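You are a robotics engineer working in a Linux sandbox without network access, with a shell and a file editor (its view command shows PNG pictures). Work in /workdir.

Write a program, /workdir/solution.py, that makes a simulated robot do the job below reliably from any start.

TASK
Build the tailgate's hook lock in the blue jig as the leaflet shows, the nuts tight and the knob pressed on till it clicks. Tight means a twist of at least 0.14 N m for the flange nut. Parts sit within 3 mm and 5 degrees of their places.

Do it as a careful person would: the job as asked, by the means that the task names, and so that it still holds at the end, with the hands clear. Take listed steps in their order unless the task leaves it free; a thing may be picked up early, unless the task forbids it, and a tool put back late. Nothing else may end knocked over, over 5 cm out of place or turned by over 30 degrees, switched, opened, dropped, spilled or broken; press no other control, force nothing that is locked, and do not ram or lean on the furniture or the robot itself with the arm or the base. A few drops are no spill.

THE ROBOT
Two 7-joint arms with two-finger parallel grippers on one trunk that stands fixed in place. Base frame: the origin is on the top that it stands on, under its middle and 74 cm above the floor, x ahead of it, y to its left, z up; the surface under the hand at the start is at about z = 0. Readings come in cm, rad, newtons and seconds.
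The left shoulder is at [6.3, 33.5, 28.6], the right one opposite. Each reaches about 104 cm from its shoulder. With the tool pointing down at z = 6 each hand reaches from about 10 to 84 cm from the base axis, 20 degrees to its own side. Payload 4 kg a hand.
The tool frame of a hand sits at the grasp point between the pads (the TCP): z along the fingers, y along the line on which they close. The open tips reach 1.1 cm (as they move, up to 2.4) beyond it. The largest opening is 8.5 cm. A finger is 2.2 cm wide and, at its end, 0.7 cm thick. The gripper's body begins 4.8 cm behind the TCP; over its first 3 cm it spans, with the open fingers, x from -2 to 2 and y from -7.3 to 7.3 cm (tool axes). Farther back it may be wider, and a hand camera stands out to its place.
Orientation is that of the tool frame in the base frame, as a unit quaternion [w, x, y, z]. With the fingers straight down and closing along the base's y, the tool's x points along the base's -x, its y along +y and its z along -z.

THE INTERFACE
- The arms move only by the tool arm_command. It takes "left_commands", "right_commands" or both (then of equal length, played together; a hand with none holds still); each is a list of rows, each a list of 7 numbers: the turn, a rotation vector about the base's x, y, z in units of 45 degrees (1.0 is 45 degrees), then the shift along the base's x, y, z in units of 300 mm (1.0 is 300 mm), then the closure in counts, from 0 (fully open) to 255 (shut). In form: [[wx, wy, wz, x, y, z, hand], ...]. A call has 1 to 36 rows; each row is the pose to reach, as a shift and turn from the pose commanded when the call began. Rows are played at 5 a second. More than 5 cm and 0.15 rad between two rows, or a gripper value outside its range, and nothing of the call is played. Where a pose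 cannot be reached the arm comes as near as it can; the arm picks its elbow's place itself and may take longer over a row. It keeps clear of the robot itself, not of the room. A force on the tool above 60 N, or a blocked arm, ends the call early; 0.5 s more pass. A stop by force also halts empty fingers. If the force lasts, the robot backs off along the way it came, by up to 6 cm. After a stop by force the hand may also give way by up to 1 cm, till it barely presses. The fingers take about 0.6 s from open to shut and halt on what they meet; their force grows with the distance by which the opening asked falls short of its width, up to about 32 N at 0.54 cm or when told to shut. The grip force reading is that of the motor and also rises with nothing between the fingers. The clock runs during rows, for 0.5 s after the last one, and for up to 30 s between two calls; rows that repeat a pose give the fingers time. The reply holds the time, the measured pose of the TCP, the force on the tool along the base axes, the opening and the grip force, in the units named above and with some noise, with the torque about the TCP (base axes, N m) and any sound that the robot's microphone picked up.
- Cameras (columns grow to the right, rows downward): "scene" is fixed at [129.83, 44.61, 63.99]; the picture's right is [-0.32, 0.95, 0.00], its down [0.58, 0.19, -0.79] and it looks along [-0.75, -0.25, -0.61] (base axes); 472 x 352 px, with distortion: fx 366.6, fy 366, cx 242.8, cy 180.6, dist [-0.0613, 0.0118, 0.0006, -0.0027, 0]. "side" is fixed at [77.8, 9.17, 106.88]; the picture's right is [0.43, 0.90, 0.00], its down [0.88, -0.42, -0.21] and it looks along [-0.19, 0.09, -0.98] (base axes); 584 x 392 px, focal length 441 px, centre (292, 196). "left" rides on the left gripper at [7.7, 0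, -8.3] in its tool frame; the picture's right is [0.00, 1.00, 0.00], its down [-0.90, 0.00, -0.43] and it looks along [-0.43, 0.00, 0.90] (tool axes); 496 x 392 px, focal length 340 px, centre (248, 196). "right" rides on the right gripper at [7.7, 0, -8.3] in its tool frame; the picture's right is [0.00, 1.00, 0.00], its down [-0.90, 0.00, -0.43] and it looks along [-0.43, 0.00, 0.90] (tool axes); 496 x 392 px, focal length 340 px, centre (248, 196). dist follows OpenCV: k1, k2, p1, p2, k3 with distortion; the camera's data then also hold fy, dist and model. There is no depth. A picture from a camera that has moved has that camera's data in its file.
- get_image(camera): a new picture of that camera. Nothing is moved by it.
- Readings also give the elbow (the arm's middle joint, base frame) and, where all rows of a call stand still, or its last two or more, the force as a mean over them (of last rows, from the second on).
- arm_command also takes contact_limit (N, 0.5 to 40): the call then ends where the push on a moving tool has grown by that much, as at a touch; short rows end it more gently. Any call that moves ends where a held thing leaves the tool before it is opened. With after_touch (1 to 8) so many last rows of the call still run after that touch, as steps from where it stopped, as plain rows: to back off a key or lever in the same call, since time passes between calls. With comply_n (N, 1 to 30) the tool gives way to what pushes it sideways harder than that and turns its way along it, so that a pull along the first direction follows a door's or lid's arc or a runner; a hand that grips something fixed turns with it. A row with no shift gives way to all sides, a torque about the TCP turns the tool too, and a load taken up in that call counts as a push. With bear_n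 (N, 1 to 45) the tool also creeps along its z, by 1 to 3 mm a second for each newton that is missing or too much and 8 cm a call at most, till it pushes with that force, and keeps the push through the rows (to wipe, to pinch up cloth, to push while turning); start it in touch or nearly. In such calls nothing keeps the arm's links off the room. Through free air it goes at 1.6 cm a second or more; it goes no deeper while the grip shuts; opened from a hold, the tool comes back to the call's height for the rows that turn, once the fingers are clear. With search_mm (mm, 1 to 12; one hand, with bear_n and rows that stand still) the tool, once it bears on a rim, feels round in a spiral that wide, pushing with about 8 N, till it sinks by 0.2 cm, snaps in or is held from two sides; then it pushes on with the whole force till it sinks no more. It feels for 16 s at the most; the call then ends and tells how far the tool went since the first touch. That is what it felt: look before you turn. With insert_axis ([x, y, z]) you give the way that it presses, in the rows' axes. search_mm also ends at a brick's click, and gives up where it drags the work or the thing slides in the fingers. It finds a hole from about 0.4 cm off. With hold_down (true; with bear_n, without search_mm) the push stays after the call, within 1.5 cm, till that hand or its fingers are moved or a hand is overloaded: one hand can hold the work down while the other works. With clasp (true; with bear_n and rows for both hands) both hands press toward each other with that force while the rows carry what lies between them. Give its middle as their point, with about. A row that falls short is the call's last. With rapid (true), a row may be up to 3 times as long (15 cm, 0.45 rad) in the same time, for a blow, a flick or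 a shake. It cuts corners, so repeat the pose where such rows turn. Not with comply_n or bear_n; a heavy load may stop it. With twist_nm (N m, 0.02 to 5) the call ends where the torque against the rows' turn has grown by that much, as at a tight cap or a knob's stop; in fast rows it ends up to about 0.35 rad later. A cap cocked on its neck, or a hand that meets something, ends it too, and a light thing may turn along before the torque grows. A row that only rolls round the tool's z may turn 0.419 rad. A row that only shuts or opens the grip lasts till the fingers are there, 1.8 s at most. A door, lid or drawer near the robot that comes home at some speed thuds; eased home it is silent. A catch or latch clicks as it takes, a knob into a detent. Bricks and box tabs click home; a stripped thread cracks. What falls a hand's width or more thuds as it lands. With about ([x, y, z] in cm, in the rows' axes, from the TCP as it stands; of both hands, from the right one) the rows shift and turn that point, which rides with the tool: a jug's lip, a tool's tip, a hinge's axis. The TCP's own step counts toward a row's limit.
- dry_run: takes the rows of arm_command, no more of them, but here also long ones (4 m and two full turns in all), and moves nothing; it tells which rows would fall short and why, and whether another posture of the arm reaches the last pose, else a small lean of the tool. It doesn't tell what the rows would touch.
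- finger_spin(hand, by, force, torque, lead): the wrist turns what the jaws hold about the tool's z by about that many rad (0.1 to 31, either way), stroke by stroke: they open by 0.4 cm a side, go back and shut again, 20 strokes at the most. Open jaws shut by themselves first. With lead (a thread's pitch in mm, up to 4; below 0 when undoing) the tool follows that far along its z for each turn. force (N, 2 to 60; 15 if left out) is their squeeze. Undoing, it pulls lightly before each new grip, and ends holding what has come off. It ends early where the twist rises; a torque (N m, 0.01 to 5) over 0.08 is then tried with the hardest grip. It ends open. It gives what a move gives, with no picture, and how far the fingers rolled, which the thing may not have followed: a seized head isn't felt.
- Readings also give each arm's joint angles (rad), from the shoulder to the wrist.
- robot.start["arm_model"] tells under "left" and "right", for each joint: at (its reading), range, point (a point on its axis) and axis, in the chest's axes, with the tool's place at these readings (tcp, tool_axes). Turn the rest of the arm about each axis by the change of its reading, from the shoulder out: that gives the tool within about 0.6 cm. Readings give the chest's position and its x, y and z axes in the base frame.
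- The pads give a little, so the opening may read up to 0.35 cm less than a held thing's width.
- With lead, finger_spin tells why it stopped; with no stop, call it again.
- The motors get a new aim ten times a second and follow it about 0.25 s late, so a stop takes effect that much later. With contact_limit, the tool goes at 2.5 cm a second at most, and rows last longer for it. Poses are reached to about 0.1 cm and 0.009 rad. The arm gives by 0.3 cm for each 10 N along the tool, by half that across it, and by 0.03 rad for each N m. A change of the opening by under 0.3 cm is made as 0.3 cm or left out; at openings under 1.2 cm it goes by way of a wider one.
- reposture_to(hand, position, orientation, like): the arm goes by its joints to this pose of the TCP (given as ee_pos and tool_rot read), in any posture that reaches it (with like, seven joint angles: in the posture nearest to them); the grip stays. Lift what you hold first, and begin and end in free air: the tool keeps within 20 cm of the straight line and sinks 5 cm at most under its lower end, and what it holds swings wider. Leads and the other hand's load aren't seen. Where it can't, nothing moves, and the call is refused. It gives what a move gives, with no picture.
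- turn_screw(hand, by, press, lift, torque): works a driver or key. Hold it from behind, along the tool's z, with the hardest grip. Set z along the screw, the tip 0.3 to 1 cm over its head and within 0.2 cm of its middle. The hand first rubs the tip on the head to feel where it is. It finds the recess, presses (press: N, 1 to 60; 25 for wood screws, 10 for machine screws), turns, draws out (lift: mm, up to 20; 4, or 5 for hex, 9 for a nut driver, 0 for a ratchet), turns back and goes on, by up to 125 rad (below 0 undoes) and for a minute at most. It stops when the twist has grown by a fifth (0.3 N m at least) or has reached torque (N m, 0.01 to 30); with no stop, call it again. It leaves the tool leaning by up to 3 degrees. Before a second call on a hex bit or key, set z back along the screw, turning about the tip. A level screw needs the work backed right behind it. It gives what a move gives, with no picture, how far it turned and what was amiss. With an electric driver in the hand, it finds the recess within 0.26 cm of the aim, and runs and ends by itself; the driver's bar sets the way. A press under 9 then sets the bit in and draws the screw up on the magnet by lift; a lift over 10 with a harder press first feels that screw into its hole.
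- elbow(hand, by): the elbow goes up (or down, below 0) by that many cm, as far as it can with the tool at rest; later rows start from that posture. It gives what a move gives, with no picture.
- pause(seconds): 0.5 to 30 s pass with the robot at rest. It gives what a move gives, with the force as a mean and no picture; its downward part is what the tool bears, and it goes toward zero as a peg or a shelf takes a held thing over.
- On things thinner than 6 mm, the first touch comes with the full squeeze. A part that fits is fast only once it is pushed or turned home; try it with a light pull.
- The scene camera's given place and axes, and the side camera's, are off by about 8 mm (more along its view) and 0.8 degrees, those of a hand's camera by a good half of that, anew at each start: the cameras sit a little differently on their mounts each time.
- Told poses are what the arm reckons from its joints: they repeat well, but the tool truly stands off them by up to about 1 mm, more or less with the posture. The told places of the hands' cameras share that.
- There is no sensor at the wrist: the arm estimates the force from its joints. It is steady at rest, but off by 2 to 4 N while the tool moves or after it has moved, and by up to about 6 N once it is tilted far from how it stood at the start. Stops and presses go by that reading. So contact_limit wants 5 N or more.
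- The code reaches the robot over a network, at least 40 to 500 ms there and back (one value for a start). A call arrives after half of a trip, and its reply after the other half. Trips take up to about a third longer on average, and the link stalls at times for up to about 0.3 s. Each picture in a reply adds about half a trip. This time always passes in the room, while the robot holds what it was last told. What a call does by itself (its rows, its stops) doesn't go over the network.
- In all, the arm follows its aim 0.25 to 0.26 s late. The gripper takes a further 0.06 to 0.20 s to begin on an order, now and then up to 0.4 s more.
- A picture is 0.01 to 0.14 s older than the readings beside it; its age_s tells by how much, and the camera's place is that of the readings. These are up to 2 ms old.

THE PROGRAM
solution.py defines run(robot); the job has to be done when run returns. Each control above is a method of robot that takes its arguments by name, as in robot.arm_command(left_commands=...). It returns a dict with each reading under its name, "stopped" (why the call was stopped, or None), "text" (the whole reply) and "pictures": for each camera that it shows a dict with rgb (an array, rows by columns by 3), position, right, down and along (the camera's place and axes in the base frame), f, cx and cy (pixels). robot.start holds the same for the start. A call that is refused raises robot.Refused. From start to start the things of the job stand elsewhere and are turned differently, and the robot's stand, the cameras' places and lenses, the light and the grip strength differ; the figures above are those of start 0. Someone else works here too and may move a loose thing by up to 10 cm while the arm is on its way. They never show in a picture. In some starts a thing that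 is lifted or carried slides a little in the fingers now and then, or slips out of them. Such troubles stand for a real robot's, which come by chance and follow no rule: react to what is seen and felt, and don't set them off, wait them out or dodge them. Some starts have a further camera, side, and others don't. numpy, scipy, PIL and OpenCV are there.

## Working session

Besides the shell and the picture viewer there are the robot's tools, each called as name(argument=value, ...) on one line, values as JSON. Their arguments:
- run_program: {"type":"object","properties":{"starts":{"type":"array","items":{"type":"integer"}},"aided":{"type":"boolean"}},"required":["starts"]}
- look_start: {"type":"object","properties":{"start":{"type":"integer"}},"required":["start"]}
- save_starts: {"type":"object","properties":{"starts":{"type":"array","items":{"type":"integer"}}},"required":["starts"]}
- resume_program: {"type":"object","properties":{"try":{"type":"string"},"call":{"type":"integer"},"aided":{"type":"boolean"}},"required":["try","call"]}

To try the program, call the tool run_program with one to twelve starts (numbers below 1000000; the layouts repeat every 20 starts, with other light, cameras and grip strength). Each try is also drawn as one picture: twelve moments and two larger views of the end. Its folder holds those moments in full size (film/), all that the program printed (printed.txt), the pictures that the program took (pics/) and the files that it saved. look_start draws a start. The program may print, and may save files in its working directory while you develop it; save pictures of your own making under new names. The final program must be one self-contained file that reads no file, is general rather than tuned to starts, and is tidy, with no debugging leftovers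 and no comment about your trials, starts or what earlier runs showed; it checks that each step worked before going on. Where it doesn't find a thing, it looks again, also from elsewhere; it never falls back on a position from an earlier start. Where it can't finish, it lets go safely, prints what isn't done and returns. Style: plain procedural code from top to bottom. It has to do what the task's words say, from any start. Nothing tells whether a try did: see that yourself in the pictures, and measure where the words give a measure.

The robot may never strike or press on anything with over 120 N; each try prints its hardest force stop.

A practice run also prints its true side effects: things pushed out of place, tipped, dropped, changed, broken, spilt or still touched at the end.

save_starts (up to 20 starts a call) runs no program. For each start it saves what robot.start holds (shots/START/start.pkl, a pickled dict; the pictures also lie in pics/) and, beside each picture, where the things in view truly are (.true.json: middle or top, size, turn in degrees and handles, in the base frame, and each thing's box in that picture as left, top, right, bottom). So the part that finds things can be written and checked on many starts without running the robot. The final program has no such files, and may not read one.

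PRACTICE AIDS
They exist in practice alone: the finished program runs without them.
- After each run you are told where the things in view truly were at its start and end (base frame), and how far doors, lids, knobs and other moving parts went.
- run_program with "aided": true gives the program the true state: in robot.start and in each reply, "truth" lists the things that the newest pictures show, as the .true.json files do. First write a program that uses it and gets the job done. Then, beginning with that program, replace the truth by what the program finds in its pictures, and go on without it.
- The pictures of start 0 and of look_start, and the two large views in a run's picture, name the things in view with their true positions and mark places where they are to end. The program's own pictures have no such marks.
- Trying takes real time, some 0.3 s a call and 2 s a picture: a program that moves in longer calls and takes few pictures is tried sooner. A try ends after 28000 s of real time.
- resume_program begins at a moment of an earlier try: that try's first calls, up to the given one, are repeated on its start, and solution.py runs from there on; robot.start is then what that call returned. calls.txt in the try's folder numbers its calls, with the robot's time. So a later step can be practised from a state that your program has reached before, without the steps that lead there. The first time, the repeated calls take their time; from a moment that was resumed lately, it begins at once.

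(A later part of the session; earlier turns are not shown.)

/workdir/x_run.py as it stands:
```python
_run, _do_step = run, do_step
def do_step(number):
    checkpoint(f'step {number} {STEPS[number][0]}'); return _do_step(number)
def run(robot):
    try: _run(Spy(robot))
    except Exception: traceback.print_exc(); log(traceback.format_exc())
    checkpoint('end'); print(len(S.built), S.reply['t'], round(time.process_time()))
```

View /workdir/v/a.png

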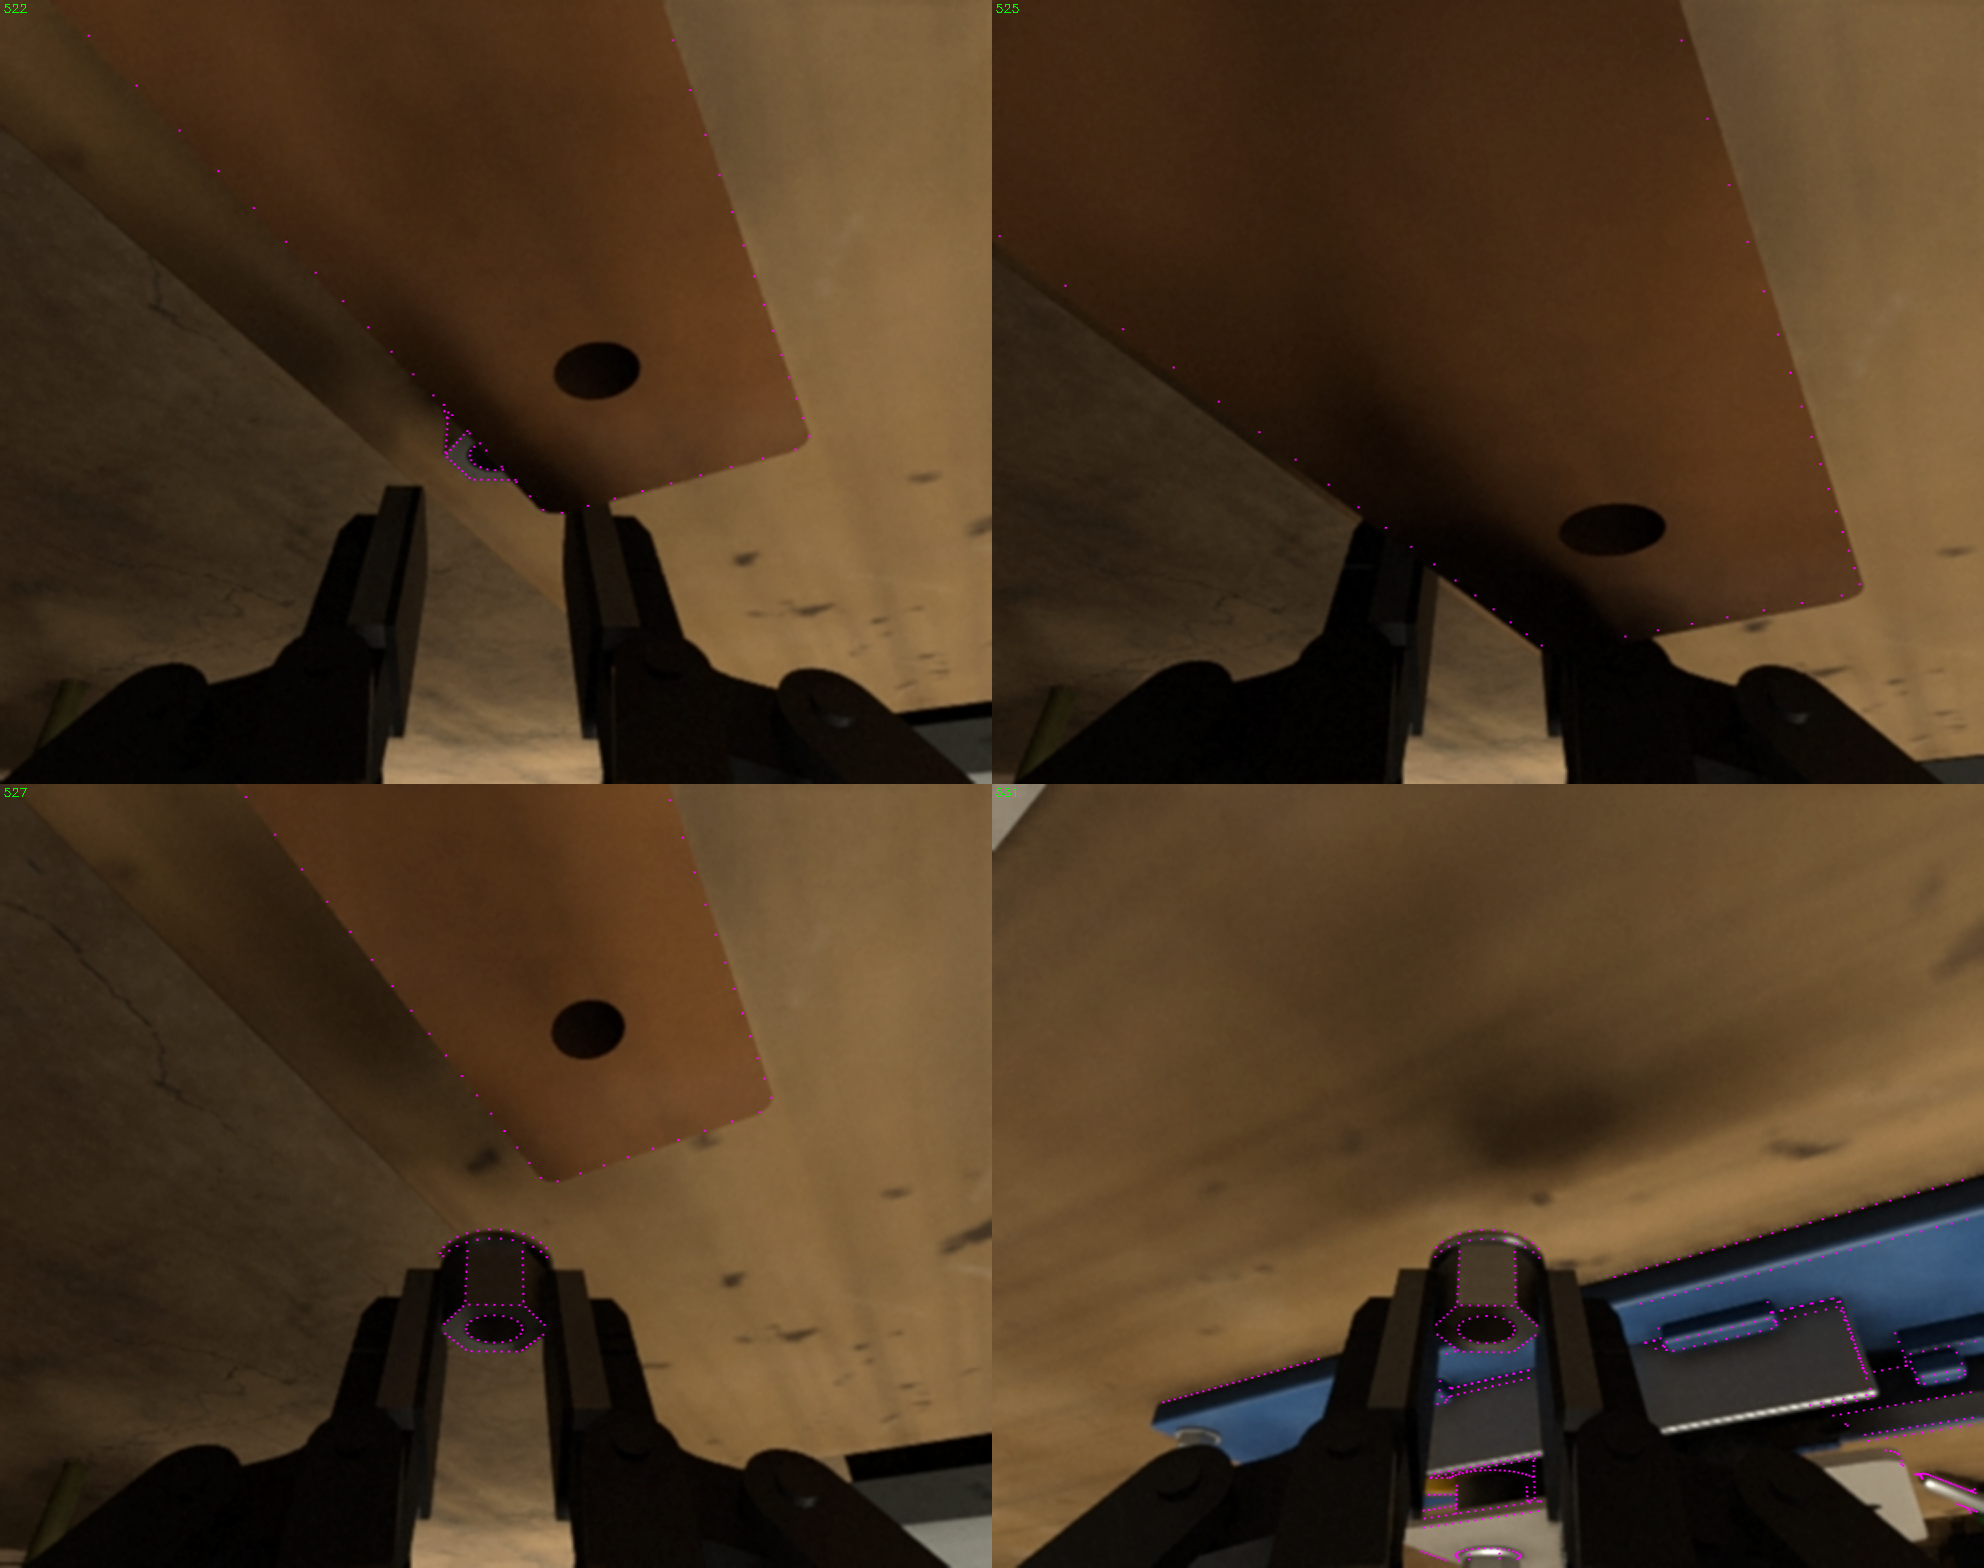

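```bash
cd /workdir; cat x_exp.py; python build.py dev.py x_run.py x_exp.py
```

```text
_lower = lower
def lower(goal, tight=(), spiral=2):
    _lower(goal, tight, spiral)
    if len(S.built) == 10 and tight and not hasattr(S, 'dragged'):
        S.dragged = True; a = np.random.default_rng().uniform(0.4, 1.5) * np.random.default_rng().choice([-1, 1]); note('drag', a)
        glide(raised(tool(), 1.1), 0.2); glide(frame((0, a, 0)) @ tool(), 0.1, contact_limit=10)
_do2 = do_step
def do_step(number): return number < 12 and _do2(number)
```

run_program(starts=[57,58,62,72])

```text
start 57: the program ran to its end; ended at 1273 s after 764 calls; force stops 0; side effects: none; picture: runs/032_start57/film.png
truly, at the start (base frame, cm): back plate middle [15.8, -8.7, 2.8], turned -177.0 degrees; lock hook middle [23.7, -23.7, 0.5], turned -7.0 degrees; lock lever middle [19.7, -34.7, 1.4], turned 158.0 degrees; link bar middle [36.5, -29.9, 0.4], turned -167.0 degrees; pivot bush middle [81.6, -14.1, 1.7], turned 53.0 degrees; thrust washer middle [49.0, -31.5, 1.4], turned 0.0 degrees; spacer collar middle [55.1, -5.4, 0.9], turned 154.0 degrees; link pin middle [72.5, -33.0, 3.9], turned 0.0 degrees; pivot bush middle [68.9, -19.8, 1.7], turned 62.0 degrees; thrust washer middle [55.0, -31.5, 1.4], turned 0.0 degrees; spacer collar middle [74.3, -19.5, 0.9], turned -1.0 degrees; link pin middle [78.0, -33.0, 3.9], turned 0.0 degrees; rubber buffer middle [69.4, -25.9, 1.7], turned -80.0 degrees; cover plate middle [80.0, 4.8, 1.2], turned 79.0 degrees; safety pin middle [75.3, -26.9, 0.8], turned -22.0 degrees; flange nut middle [92.3, -34.5, 0.7], turned -166.0 degrees
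truly, at the end (base frame, cm): back plate middle [50.7, -15.9, 3.8], turned 0.0 degrees; lock hook middle [42.0, -14.6, 2.2], turned -27.0 degrees; lock lever middle [57.7, -17.0, 3.1], turned -1.0 degrees; link bar middle [49.9, -18.9, 3.1], turned -179.0 degrees; pivot bush middle [54.2, -15.7, 3.0], turned 164.0 degrees; thrust washer middle [54.1, -15.6, 1.5], turned 14.0 degrees; spacer collar middle [45.7, -15.7, 3.6], turned 157.0 degrees; link pin middle [46.6, -19.0, 3.1], turned 140.0 degrees; pivot bush middle [45.7, -15.7, 3.0], turned 19.0 degrees; thrust washer middle [45.7, -15.7, 1.5], turned 135.0 degrees; spacer collar middle [74.3, -19.5, 0.9], turned -1.0 degrees; link pin middle [53.3, -18.8, 3.1], turned -177.0 degrees; rubber buffer middle [49.9, -13.2, 3.0], turned -68.0 degrees; cover plate middle [80.0, 4.8, 1.2], turned 79.0 degrees; safety pin middle [75.3, -26.9, 0.8], turned -22.0 degrees; flange nut middle [92.3, -34.5, 0.7], turned -166.0 degrees
The hook is not seen in its place.
Not built in: collar, cover plate, nut, nut, nut, safety pin, knob
12 1272.7 167

start 58: the program ran to its end; ended at 706 s after 365 calls; force stops 0; side effects: none; picture: runs/032_start58/film.png
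truly, at the start (base frame, cm): back plate middle [78.1, 8.4, 2.8], turned -173.0 degrees; lock hook middle [73.5, 21.0, 0.5], turned -176.0 degrees; lock lever middle [83.3, 31.9, 1.4], turned -155.0 degrees; link bar middle [71.0, 35.3, 0.4], turned -138.0 degrees; pivot bush middle [57.4, 24.5, 1.7], turned 156.0 degrees; thrust washer middle [51.0, 31.5, 1.4], turned 180.0 degrees; spacer collar middle [39.9, 25.7, 0.9], turned 143.0 degrees; link pin middle [27.5, 33.0, 3.9], turned 180.0 degrees; pivot bush middle [25.2, 23.1, 1.7], turned 89.0 degrees; thrust washer middle [45.0, 31.5, 1.4], turned 180.0 degrees; spacer collar middle [9.9, 10.3, 0.9], turned -38.0 degrees; link pin middle [22.0, 33.0, 3.9], turned -180.0 degrees; rubber buffer middle [15.5, 23.6, 1.7], turned -122.0 degrees; cover plate middle [22.9, 11.9, 1.2], turned -4.0 degrees; safety pin middle [1.2, 9.4, 0.8], turned -112.0 degrees; flange nut middle [5.9, 25.6, 0.7], turned -80.0 degrees
truly, at the end (base frame, cm): back plate middle [49.3, 15.9, 3.8], turned -180.0 degrees; lock hook middle [58.0, 16.4, 2.2], turned 180.0 degrees; lock lever middle [42.3, 17.0, 3.1], turned -179.0 degrees; link bar middle [50.0, 18.9, 3.1], turned -180.0 degrees; pivot bush middle [54.2, 15.7, 3.0], turned 86.0 degrees; thrust washer middle [54.3, 15.7, 1.5], turned -17.0 degrees; spacer collar middle [54.2, 15.7, 3.6], turned -65.0 degrees; link pin middle [53.4, 18.9, 3.1], turned 124.0 degrees; pivot bush middle [45.8, 15.8, 3.0], turned 73.0 degrees; thrust washer middle [45.8, 15.7, 1.5], turned 162.0 degrees; spacer collar middle [9.9, 10.3, 0.9], turned -38.0 degrees; link pin middle [46.6, 18.9, 3.1], turned 34.0 degrees; rubber buffer middle [50.0, 13.1, 3.0], turned -163.0 degrees;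 cover plate middle [22.9, 11.9, 1.2], turned -4.0 degrees; safety pin middle [1.2, 9.4, 0.8], turned -112.0 degrees; flange nut middle [5.9, 25.6, 0.7], turned -80.0 degrees
Not built in: collar, cover plate, nut, nut, nut, safety pin, knob
12 706.3 45

start 62: the program ran to its end; ended at 649 s after 419 calls; force stops 0; side effects: none; picture: runs/032_start62/film.png
truly, at the start (base frame, cm): back plate middle [85.1, 2.5, 2.8], turned -151.0 degrees; lock hook middle [82.9, 18.8, 0.5], turned 174.0 degrees; lock lever middle [92.1, 32.6, 1.4], turned -56.0 degrees; link bar middle [60.6, 30.5, 0.4], turned 91.0 degrees; pivot bush middle [11.9, 3.8, 1.7], turned -165.0 degrees; thrust washer middle [50.8, 31.0, 1.4], turned 179.0 degrees; spacer collar middle [4.9, 7.0, 0.9], turned -35.0 degrees; pivot bush middle [33.9, 11.7, 1.7], turned 45.0 degrees; thrust washer middle [44.8, 31.1, 1.4], turned -180.0 degrees; spacer collar middle [24.0, 0.0, 0.9], turned -143.0 degrees; rubber buffer middle [6.9, 23.5, 1.7], turned 135.0 degrees; cover plate middle [22.2, 8.2, 1.2], turned 178.0 degrees; safety pin middle [27.1, 18.5, 0.8], turned -120.0 degrees; flange nut middle [34.5, 1.4, 0.7], turned 105.0 degrees; flange nut middle [33.9, 26.2, 0.7], turned 171.0 degrees; flange nut middle [47.2, 3.8, 0.7], turned -83.0 degrees
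truly, at the end (base frame, cm): back plate middle [49.3, 15.9, 3.8], turned -180.0 degrees; lock hook middle [58.0, 16.4, 2.2], turned 179.0 degrees; lock lever middle [42.3, 17.0, 3.1], turned -179.0 degrees; link bar middle [50.0, 19.0, 3.1], turned 0.0 degrees; pivot bush middle [45.9, 15.8, 3.0], turned -87.0 degrees; thrust washer middle [54.3, 15.8, 1.5], turned -108.0 degrees; spacer collar middle [4.9, 7.0, 0.9], turned -35.0 degrees; link pin middle [46.6, 19.0, 3.1], turned 39.0 degrees; pivot bush middle [54.2, 15.8, 3.0], turned 46.0 degrees; thrust washer middle [45.9, 15.8, 1.5], turned 70.0 degrees; spacer collar middle [54.2, 15.8, 3.6], turned -112.0 degrees; link pin middle [53.4, 19.0, 3.1], turned 149.0 degrees; rubber buffer middle [50.1, 13.2, 3.0], turned 125.0 degrees; cover plate middle [22.2, 8.2, 1.2], turned 178.0 degrees; safety pin middle [27.1, 18.5, 0.8], turned -120.0 degrees; flange nut middle [34.5, 1.4, 0.7], turned 105.0 degrees
Not built in: collar, cover plate, nut, nut, nut, safety pin, knob
12 648.5 54

start 72: the program ran to its end; ended at 963 s after 533 calls; force stops 0; side effects: none; picture: runs/032_start72/film.png
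truly, at the start (base frame, cm): back plate middle [14.2, 0.6, 2.8], turned -62.0 degrees; lock hook middle [22.8, -28.0, 0.5], turned 33.0 degrees; lock lever middle [31.6, -7.0, 1.4], turned 60.0 degrees; link bar middle [37.8, -31.1, 0.4], turned 81.0 degrees; pivot bush middle [53.5, -26.1, 1.7], turned -173.0 degrees; thrust washer middle [49.0, -31.5, 1.4], turned 0.0 degrees; spacer collar middle [98.9, -7.8, 0.9], turned -48.0 degrees; link pin middle [72.5, -33.0, 3.9], turned 0.0 degrees; pivot bush middle [76.8, -28.0, 1.7], turned -122.0 degrees; thrust washer middle [54.8, -31.0, 1.4], turned 1.0 degrees; spacer collar middle [79.8, -23.5, 0.9], turned 58.0 degrees; link pin middle [78.0, -33.0, 3.9], turned 0.0 degrees; rubber buffer middle [60.9, -1.3, 1.7], turned 156.0 degrees; cover plate middle [85.5, -8.3, 1.2], turned -118.0 degrees; safety pin middle [65.2, -30.2, 0.8], turned -153.0 degrees; flange nut middle [70.8, -10.3, 0.7], turned 91.0 degrees
truly, at the end (base frame, cm): back plate middle [50.7, -15.8, 3.8], turned 0.0 degrees; lock hook middle [41.9, -16.3, 2.2], turned -2.0 degrees; lock lever middle [57.6, -17.0, 3.1], turned -1.0 degrees; link bar middle [49.8, -18.9, 3.1], turned -180.0 degrees; pivot bush middle [45.7, -15.7, 3.0], turned -165.0 degrees; thrust washer middle [54.1, -15.6, 1.5], turned -180.0 degrees; spacer collar middle [98.9, -7.8, 0.9], turned -48.0 degrees; link pin middle [46.4, -18.9, 3.1], turned -3.0 degrees; pivot bush middle [54.1, -15.6, 3.0], turned 120.0 degrees; thrust washer middle [45.7, -15.7, 1.5], turned -179.0 degrees; spacer collar middle [45.6, -15.6, 3.6], turned 136.0 degrees; link pin middle [53.2, -18.8, 3.1], turned -78.0 degrees; rubber buffer middle [49.9, -13.1, 3.0], turned 110.0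 degrees; cover plate middle [85.5, -8.3, 1.2], turned -118.0 degrees; safety pin middle [65.2, -30.2, 0.8], turned -153.0 degrees; flange nut middle [70.8, -10.3, 0.7], turned 91.0 degrees
Not built in: collar, cover plate, nut, nut, nut, safety pin, knob
12 963.4 118
```

```bash
cd /workdir; python build.py; for s in 57 72 62 58; do echo == $s; awk '$1+0==$1 {n=$1} /# drag/ {p=1} p && /#|CHECK/ {print n, $0}' runs/032_start$s/log.txt | grep -v -E '# (lock|grip)|False$' | sed 's/np.float64//g; s/array//g; s/  */ /g' | cut -c1-150 | head -70; done
```

```text
undefined set() long [] lines 1971
== 57
334 # drag 1.209
337 # seat [ 0.039 1.248 1.09 -0.001 -0.004 -0.004] [-1. -0.7 -1.7]
344 # stuck 1.697
346 # stuck 0.677
348 # seat [-0.362 -0.66 -1.392 -0.007 0.011 -0. ] [ 0.7 -0.3 0.2]
351 # settle link pin 0.45 [ 0.054 -0.032 0. 0. 0. -0. ]
355 # settle link pin 0.24 [ 0.019 -0.031 0. 0. 0. -0. ]
356 # settle link bar 0.282 [-0.085 -0.058 0. 0. 0. 0.026]
360 # settle link bar 0.298 [ 0. 0.045 -0. -0. 0. 0.011]
360 CHECKPOINT 360 step 8 link bar
373 # closer link bar 0.853 [ 49.563 -18.261 3.153] [((0.86), ([ 49.57 , -18.258, 2.722]), ([-0., 0., 1.]))]
385 # closer link pin 0.512 [ 61.216 -15.203 5.103] [((0.49), ([ 53.869, -16.836, 2.365]), ([ 0., -0., 1.]))]
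391 # closer link pin 0.363 [ 50.907 -11.984 3.699] [((0.86), ([ 46.32 , -18.722, 2.309]), ([-0., -0., 1.])), ((0.49), ([ 53.869, -16.836, 2.365]), ([
403 # closer link pin 0.415 [ 43.569 -17.276 1.646] [((0.45), ([ 48.708, -16.529, 4.136]), ([0.967, 0.254, 0. ]))]
409 # closer link pin 0.41 [54.754 -5.146 1.625] [((0.52), ([ 50.985, -10.709, 6.51 ]), ([ 0.021, -0.382, -0.924])), ((0.45), ([ 48.708, -16.529, 4.13
414 # review link bar 0.826 [ 49.594 -18.248 2.731] True
414 # plan link bar 0.0 True [ 49.594 -18.248 5.165] -0.0
429 # seat [-0.138 -0.227 0.102 -0.004 -0.015 -0.003] [-0.3 0.1 2.3]
432 # settle link bar 0.373 [ 0.015 -0.129 -0. 0. -0. -0.008]
436 # settle link bar 0.652 [ 0.008 -0.191 -0. 0. -0. -0.032]
436 CHECKPOINT 436 step 9 link pin
441 # review link pin 0.359 [ 46.285 -18.784 2.357] True
442 # settle link bar 0.687 [-0.037 -0.017 0. 0. 0. 0.004]
446 # settle link bar 0.686 [ 0.014 -0. -0. 0. -0. -0. ]
446 CHECKPOINT 446 step 9 link pin
459 # closer link pin 0.986 [ 46.278 -19.039 3.163] [((0.96), ([ 46.278, -19.036, 1.808]), ([ 0., -0., 1.]))]
464 # review link pin 0.969 [ 46.241 -19.05 1.719] True
464 # plan link pin 0.564 True [ 46.241 -19.05 6.014] 0.0
477 # stuck 1.583
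479 # stuck 0.683
481 # seat [-0.315 -0.206 0.593 0.001 -0.002 -0.02 ] [2.5 1.1 7.7]
491 # settle link bar 0.195 [-0.003 -0.047 0. 0. 0. 0.029]
495 # settle link bar 0.196 [-0.049 0.02 0. -0. -0. 0.002]
495 CHECKPOINT 495 step 8 link bar
508 # closer link bar 0.891 [ 49.08 -23.477 1.155] [((0.88), ([ 49.081, -23.307, 0.837]), ([-0. , -0.364, 0.931]))]
513 # review link bar 0.829 [ 49.056 -23.3 0.889] True
513 # plan link bar 2.053 True [ 49.112 -24.511 3.338] 7.305
526 # stuck 0.622
528 # seat [ 0.308 -0.087 0.691 0.017 0.192 -0.037] [-1.3 0. 6.5]
535 # stuck 0.764
537 # seat [0.142 0.124 0.813 0.007 0.078 0.008] [-1.4 -2.9 6.5]
544 # stuck 0.822
546 # seat [-0.076 0.331 0.091 0.016 -0.031 -0.033] [0.8 0.5 1.3]
549 # settle link bar 0.498 [-0.061 0.089 0. -0. 0. -0.025]
554 # settle link bar 0.477 [-0.039 0.155 -0. -0. 0. 0.028]
554 CHECKPOINT 554 step 8 link bar
567 # closer link bar 0.959 [ 49.892 -18.61 3.122] [((0.96), ([ 49.877, -18.587, 2.733]), ([0., 0., 1.]))]
579 # closer link pin 0.837 [ 53.107 -24.731 0.748] [((0.87), ([ 52.96 , -26.038, 0.316]), ([0.123, 0.961, 0.246]))]
584 # review link bar 0.867 [ 49.928 -18.591 2.747] True
584 # plan link bar 0.0 True [ 49.928 -18.591 5.181] -0.0
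598 # seat [ 0.006 -0.002 0.054 0.002 0.006 0. ] [-0.1 -0.1 2.3]
601 # settle link bar 0.955 [ 0.008 -0.012 0. -0. 0. -0. ]
601 CHECKPOINT 601 step 9 link pin
608 # review link pin 0.866 [ 52.981 -26.028 0.379] True
608 # plan link pin 5.035 True [ 53.768 -23.25 3.076] -34.212
610 # still 0
611 # settle link bar 0.99 [ 0.026 -0. -0. 0. -0. -0.001]
611 CHECKPOINT 611 step 9 link pin
617 # review link pin 0.966 [ 52.967 -26.06 0.406] True
617 # plan link pin 5.746 True [ 53.296 -23.146 3.026] 27.755
632 # seat [ 0.064 -0.018 -0.008 0.006 0.003 0.006] [0.2 0.5 1.5]
635 # settle link pin 0.924 [ 0.008 0.08 0. -0. 0. -0. ]
636 # settle link bar 0.972 [ 0.027 -0.001 -0. 0. -0. 0.006]
636 CHECKPOINT 636 step 10 link pin
671 # closer link pin 0.577 [ 57.134 -11.583 2.431] [((0.79), ([ 46.391, -19.077, 2.586]), ([-0.056, 0.19 , 0.98 ]))]
676 # review link pin 0.244 [ 46.36 -19.137 2.597] True
677 # settle link bar 0.844 [-0.052 0.045 0. 0. -0. 0.021]
677 CHECKPOINT 677 step 10 link pin
690 # closer link pin 0.661 [ 60.787 -27.512 2.955] [((0.46), ([ 57.002, -21.272, 1.919]), ([-0.994, 0.113, -0. ]))]
696 # closer link pin 0.602 [ 69.989 -13.793 1.56 ] [((0.35), ([ 63.219, -16.293, 5.999]), ([ 0., -0., -1.])), ((0.46), ([ 57.002, -21.272, 1.919]), (
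== 72
483 # drag 0.788
486 # seat [ 0.043 0.752 1.051 0.001 -0.003 -0.003] [ 1.2 -0.8 -0.7]
493 # stuck 1.569
495 # stuck 0.749
497 # seat [-0.091 -0.089 -0.051 0.006 -0.008 0. ] [ 0.4 -1.3 1.5]
500 # settle link pin 0.951 [-0.055 -0.035 0. 0. -0. -0.001]
501 # settle link bar 0.946 [-0.063 -0.028 0. -0. 0. 0.006]
501 CHECKPOINT 501 step 11 collar
508 # review collar 0.963 [ 79.792 -23.591 -0.168] True
508 # plan collar 1.108 True [ 79.463 -23.656 2.818] 8.0
521 # stuck 1.814
523 # seat [-0.089 0.126 -0.102 -0.005 -0.01 -0.006] [ 0.7 -1.6 0.5]
526 # settle collar 0.933 [-0.059 0.19 -0. -0. -0. -0.001]
532 # settle back plate 0.912 [ 0.01 0.024 0. -0. -0. 0.012]
532 # settle buffer 0.936 [-0.035 -0.001 0. 0. 0. -0.002]
532 # settle bush 0.92 [ 0.024 -0.015 -0. 0. 0. 0. ]
532 # settle bush 0.944 [-0.078 0.067 -0. -0. -0. -0. ]
532 # settle lever 0.949 [ 0.01 0.044 0.001 0. -0. -0.015]
532 # settle hook 0.928 [ 0.046 -0.042 0. 0. 0. -0.013]
532 # settle link bar 0.933 [ 0.014 -0.022 0. 0. -0. 0.009]
532 # settle link pin 0.906 [-0.016 -0.014 0. -0. -0. -0. ]
532 # settle link pin 0.912 [ 0.029 -0.051 0. 0. 0. -0. ]
532 # settle collar 0.972 [-0.005 -0.007 -0. -0. 0. 0.001]
533 CHECKPOINT 533 end
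== 62
370 # drag -0.55
373 # seat [-0.121 -0.472 1.089 0.001 0.001 0.006] [-0.1 -1.9 -1. ]
380 # stuck 1.544
382 # stuck 0.764
384 # seat [-0.208 0.175 -0.091 -0.006 -0.006 -0.001] [ 2. -0.2 1.6]
387 # settle link pin 0.928 [-0.093 0.109 0. -0. -0. 0.001]
388 # settle link bar 0.972 [-0.088 0.083 0. -0. -0. 0.002]
388 CHECKPOINT 388 step 11 collar
395 # review collar 0.966 [23.973 0.039 0.023] True
395 # plan collar 0.52 True [23.973 0.039 2.733] -0.0
409 # seat [ 0.024 -0.042 0.015 -0.002 -0.004 -0.001] [ 0. -1.7 1.4]
412 # settle collar 0.948 [ 0.014 0.008 -0. 0. 0. -0.002]
418 # settle back plate 0.965 [ 0.042 -0.006 0. 0. 0. -0.002]
418 # settle buffer 0.973 [ 0.002 0.01 0. -0. 0. -0.002]
418 # settle bush 0.944 [ 0.036 0.02 -0. -0. 0. 0. ]
418 # settle bush 0.924 [ 0.04 0.024 0. -0. 0. -0.001]
418 # settle lever 0.938 [-0.004 0.059 0.001 -0. 0. 0.017]
418 # settle hook 0.949 [-0.024 0.013 0. -0. -0. -0.006]
418 # settle link bar 0.962 [-0.014 -0.009 0. 0. 0. 0. ]
418 # settle link pin 0.899 [-0.08 0.012 0. 0. -0. -0.001]
418 # settle link pin 0.937 [-0.063 -0.012 -0. 0. -0. -0. ]
418 # settle collar 0.969 [-0.011 0.001 0. 0. -0. 0.001]
419 CHECKPOINT 419 end
== 58
318 # drag -1.081
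321 # seat [-0.087 -1.039 1.18 -0.001 -0.008 0.004] [0.7 0.7 0.7]
328 # stuck 1.689
330 # stuck 0.822
332 # seat [-0.044 -0.166 0.037 0.003 -0.011 -0.003] [-0.3 -0.9 2.8]
335 # settle link pin 0.722 [-0.102 -0.128 -0. 0. -0. -0.001]
336 # settle link bar 0.854 [-0.057 -0.056 0. 0. -0. -0.008]
336 CHECKPOINT 336 step 11 collar
341 # review collar 0.913 [39.981 25.69 -0.018] True
341 # plan collar 0.519 True [39.981 25.69 2.691] 0.0
355 # seat [-0.006 -0.026 -0.032 0.001 0.001 0. ] [1.6 0.7 1.6]
358 # settle collar 0.903 [ 0.006 -0.042 0. 0. -0. -0.001]
364 # settle back plate 0.929 [ 0.023 0.021 -0. 0. 0. 0.006]
364 # settle buffer 0.929 [ 0.02 0.011 0. 0. 0. -0.005]
364 # settle bush 0.826 [-0.004 -0.001 0. 0. -0. -0. ]
364 # settle bush 0.872 [ 0.053 -0.036 0. 0. 0. 0. ]
364 # settle lever 0.88 [-0.095 0.063 0. 0. 0. 0.011]
364 # settle hook 0.892 [-0.012 -0.076 0. 0. -0. 0.006]
364 # settle link bar 0.925 [-0.025 -0.006 0. 0. 0. -0.006]
364 # settle link pin 0.906 [-0.066 0.039 0. -0. -0. -0. ]
364 # settle link pin 0.879 [ 0.002 -0.022 0. 0. 0. 0. ]
364 # settle collar 0.944 [ 0.015 0.02 -0. 0. -0. -0. ]
365 CHECKPOINT 365 end
```

```bash
cd /workdir; python build.py dev.py x_run.py
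```

```text
(no output)
```

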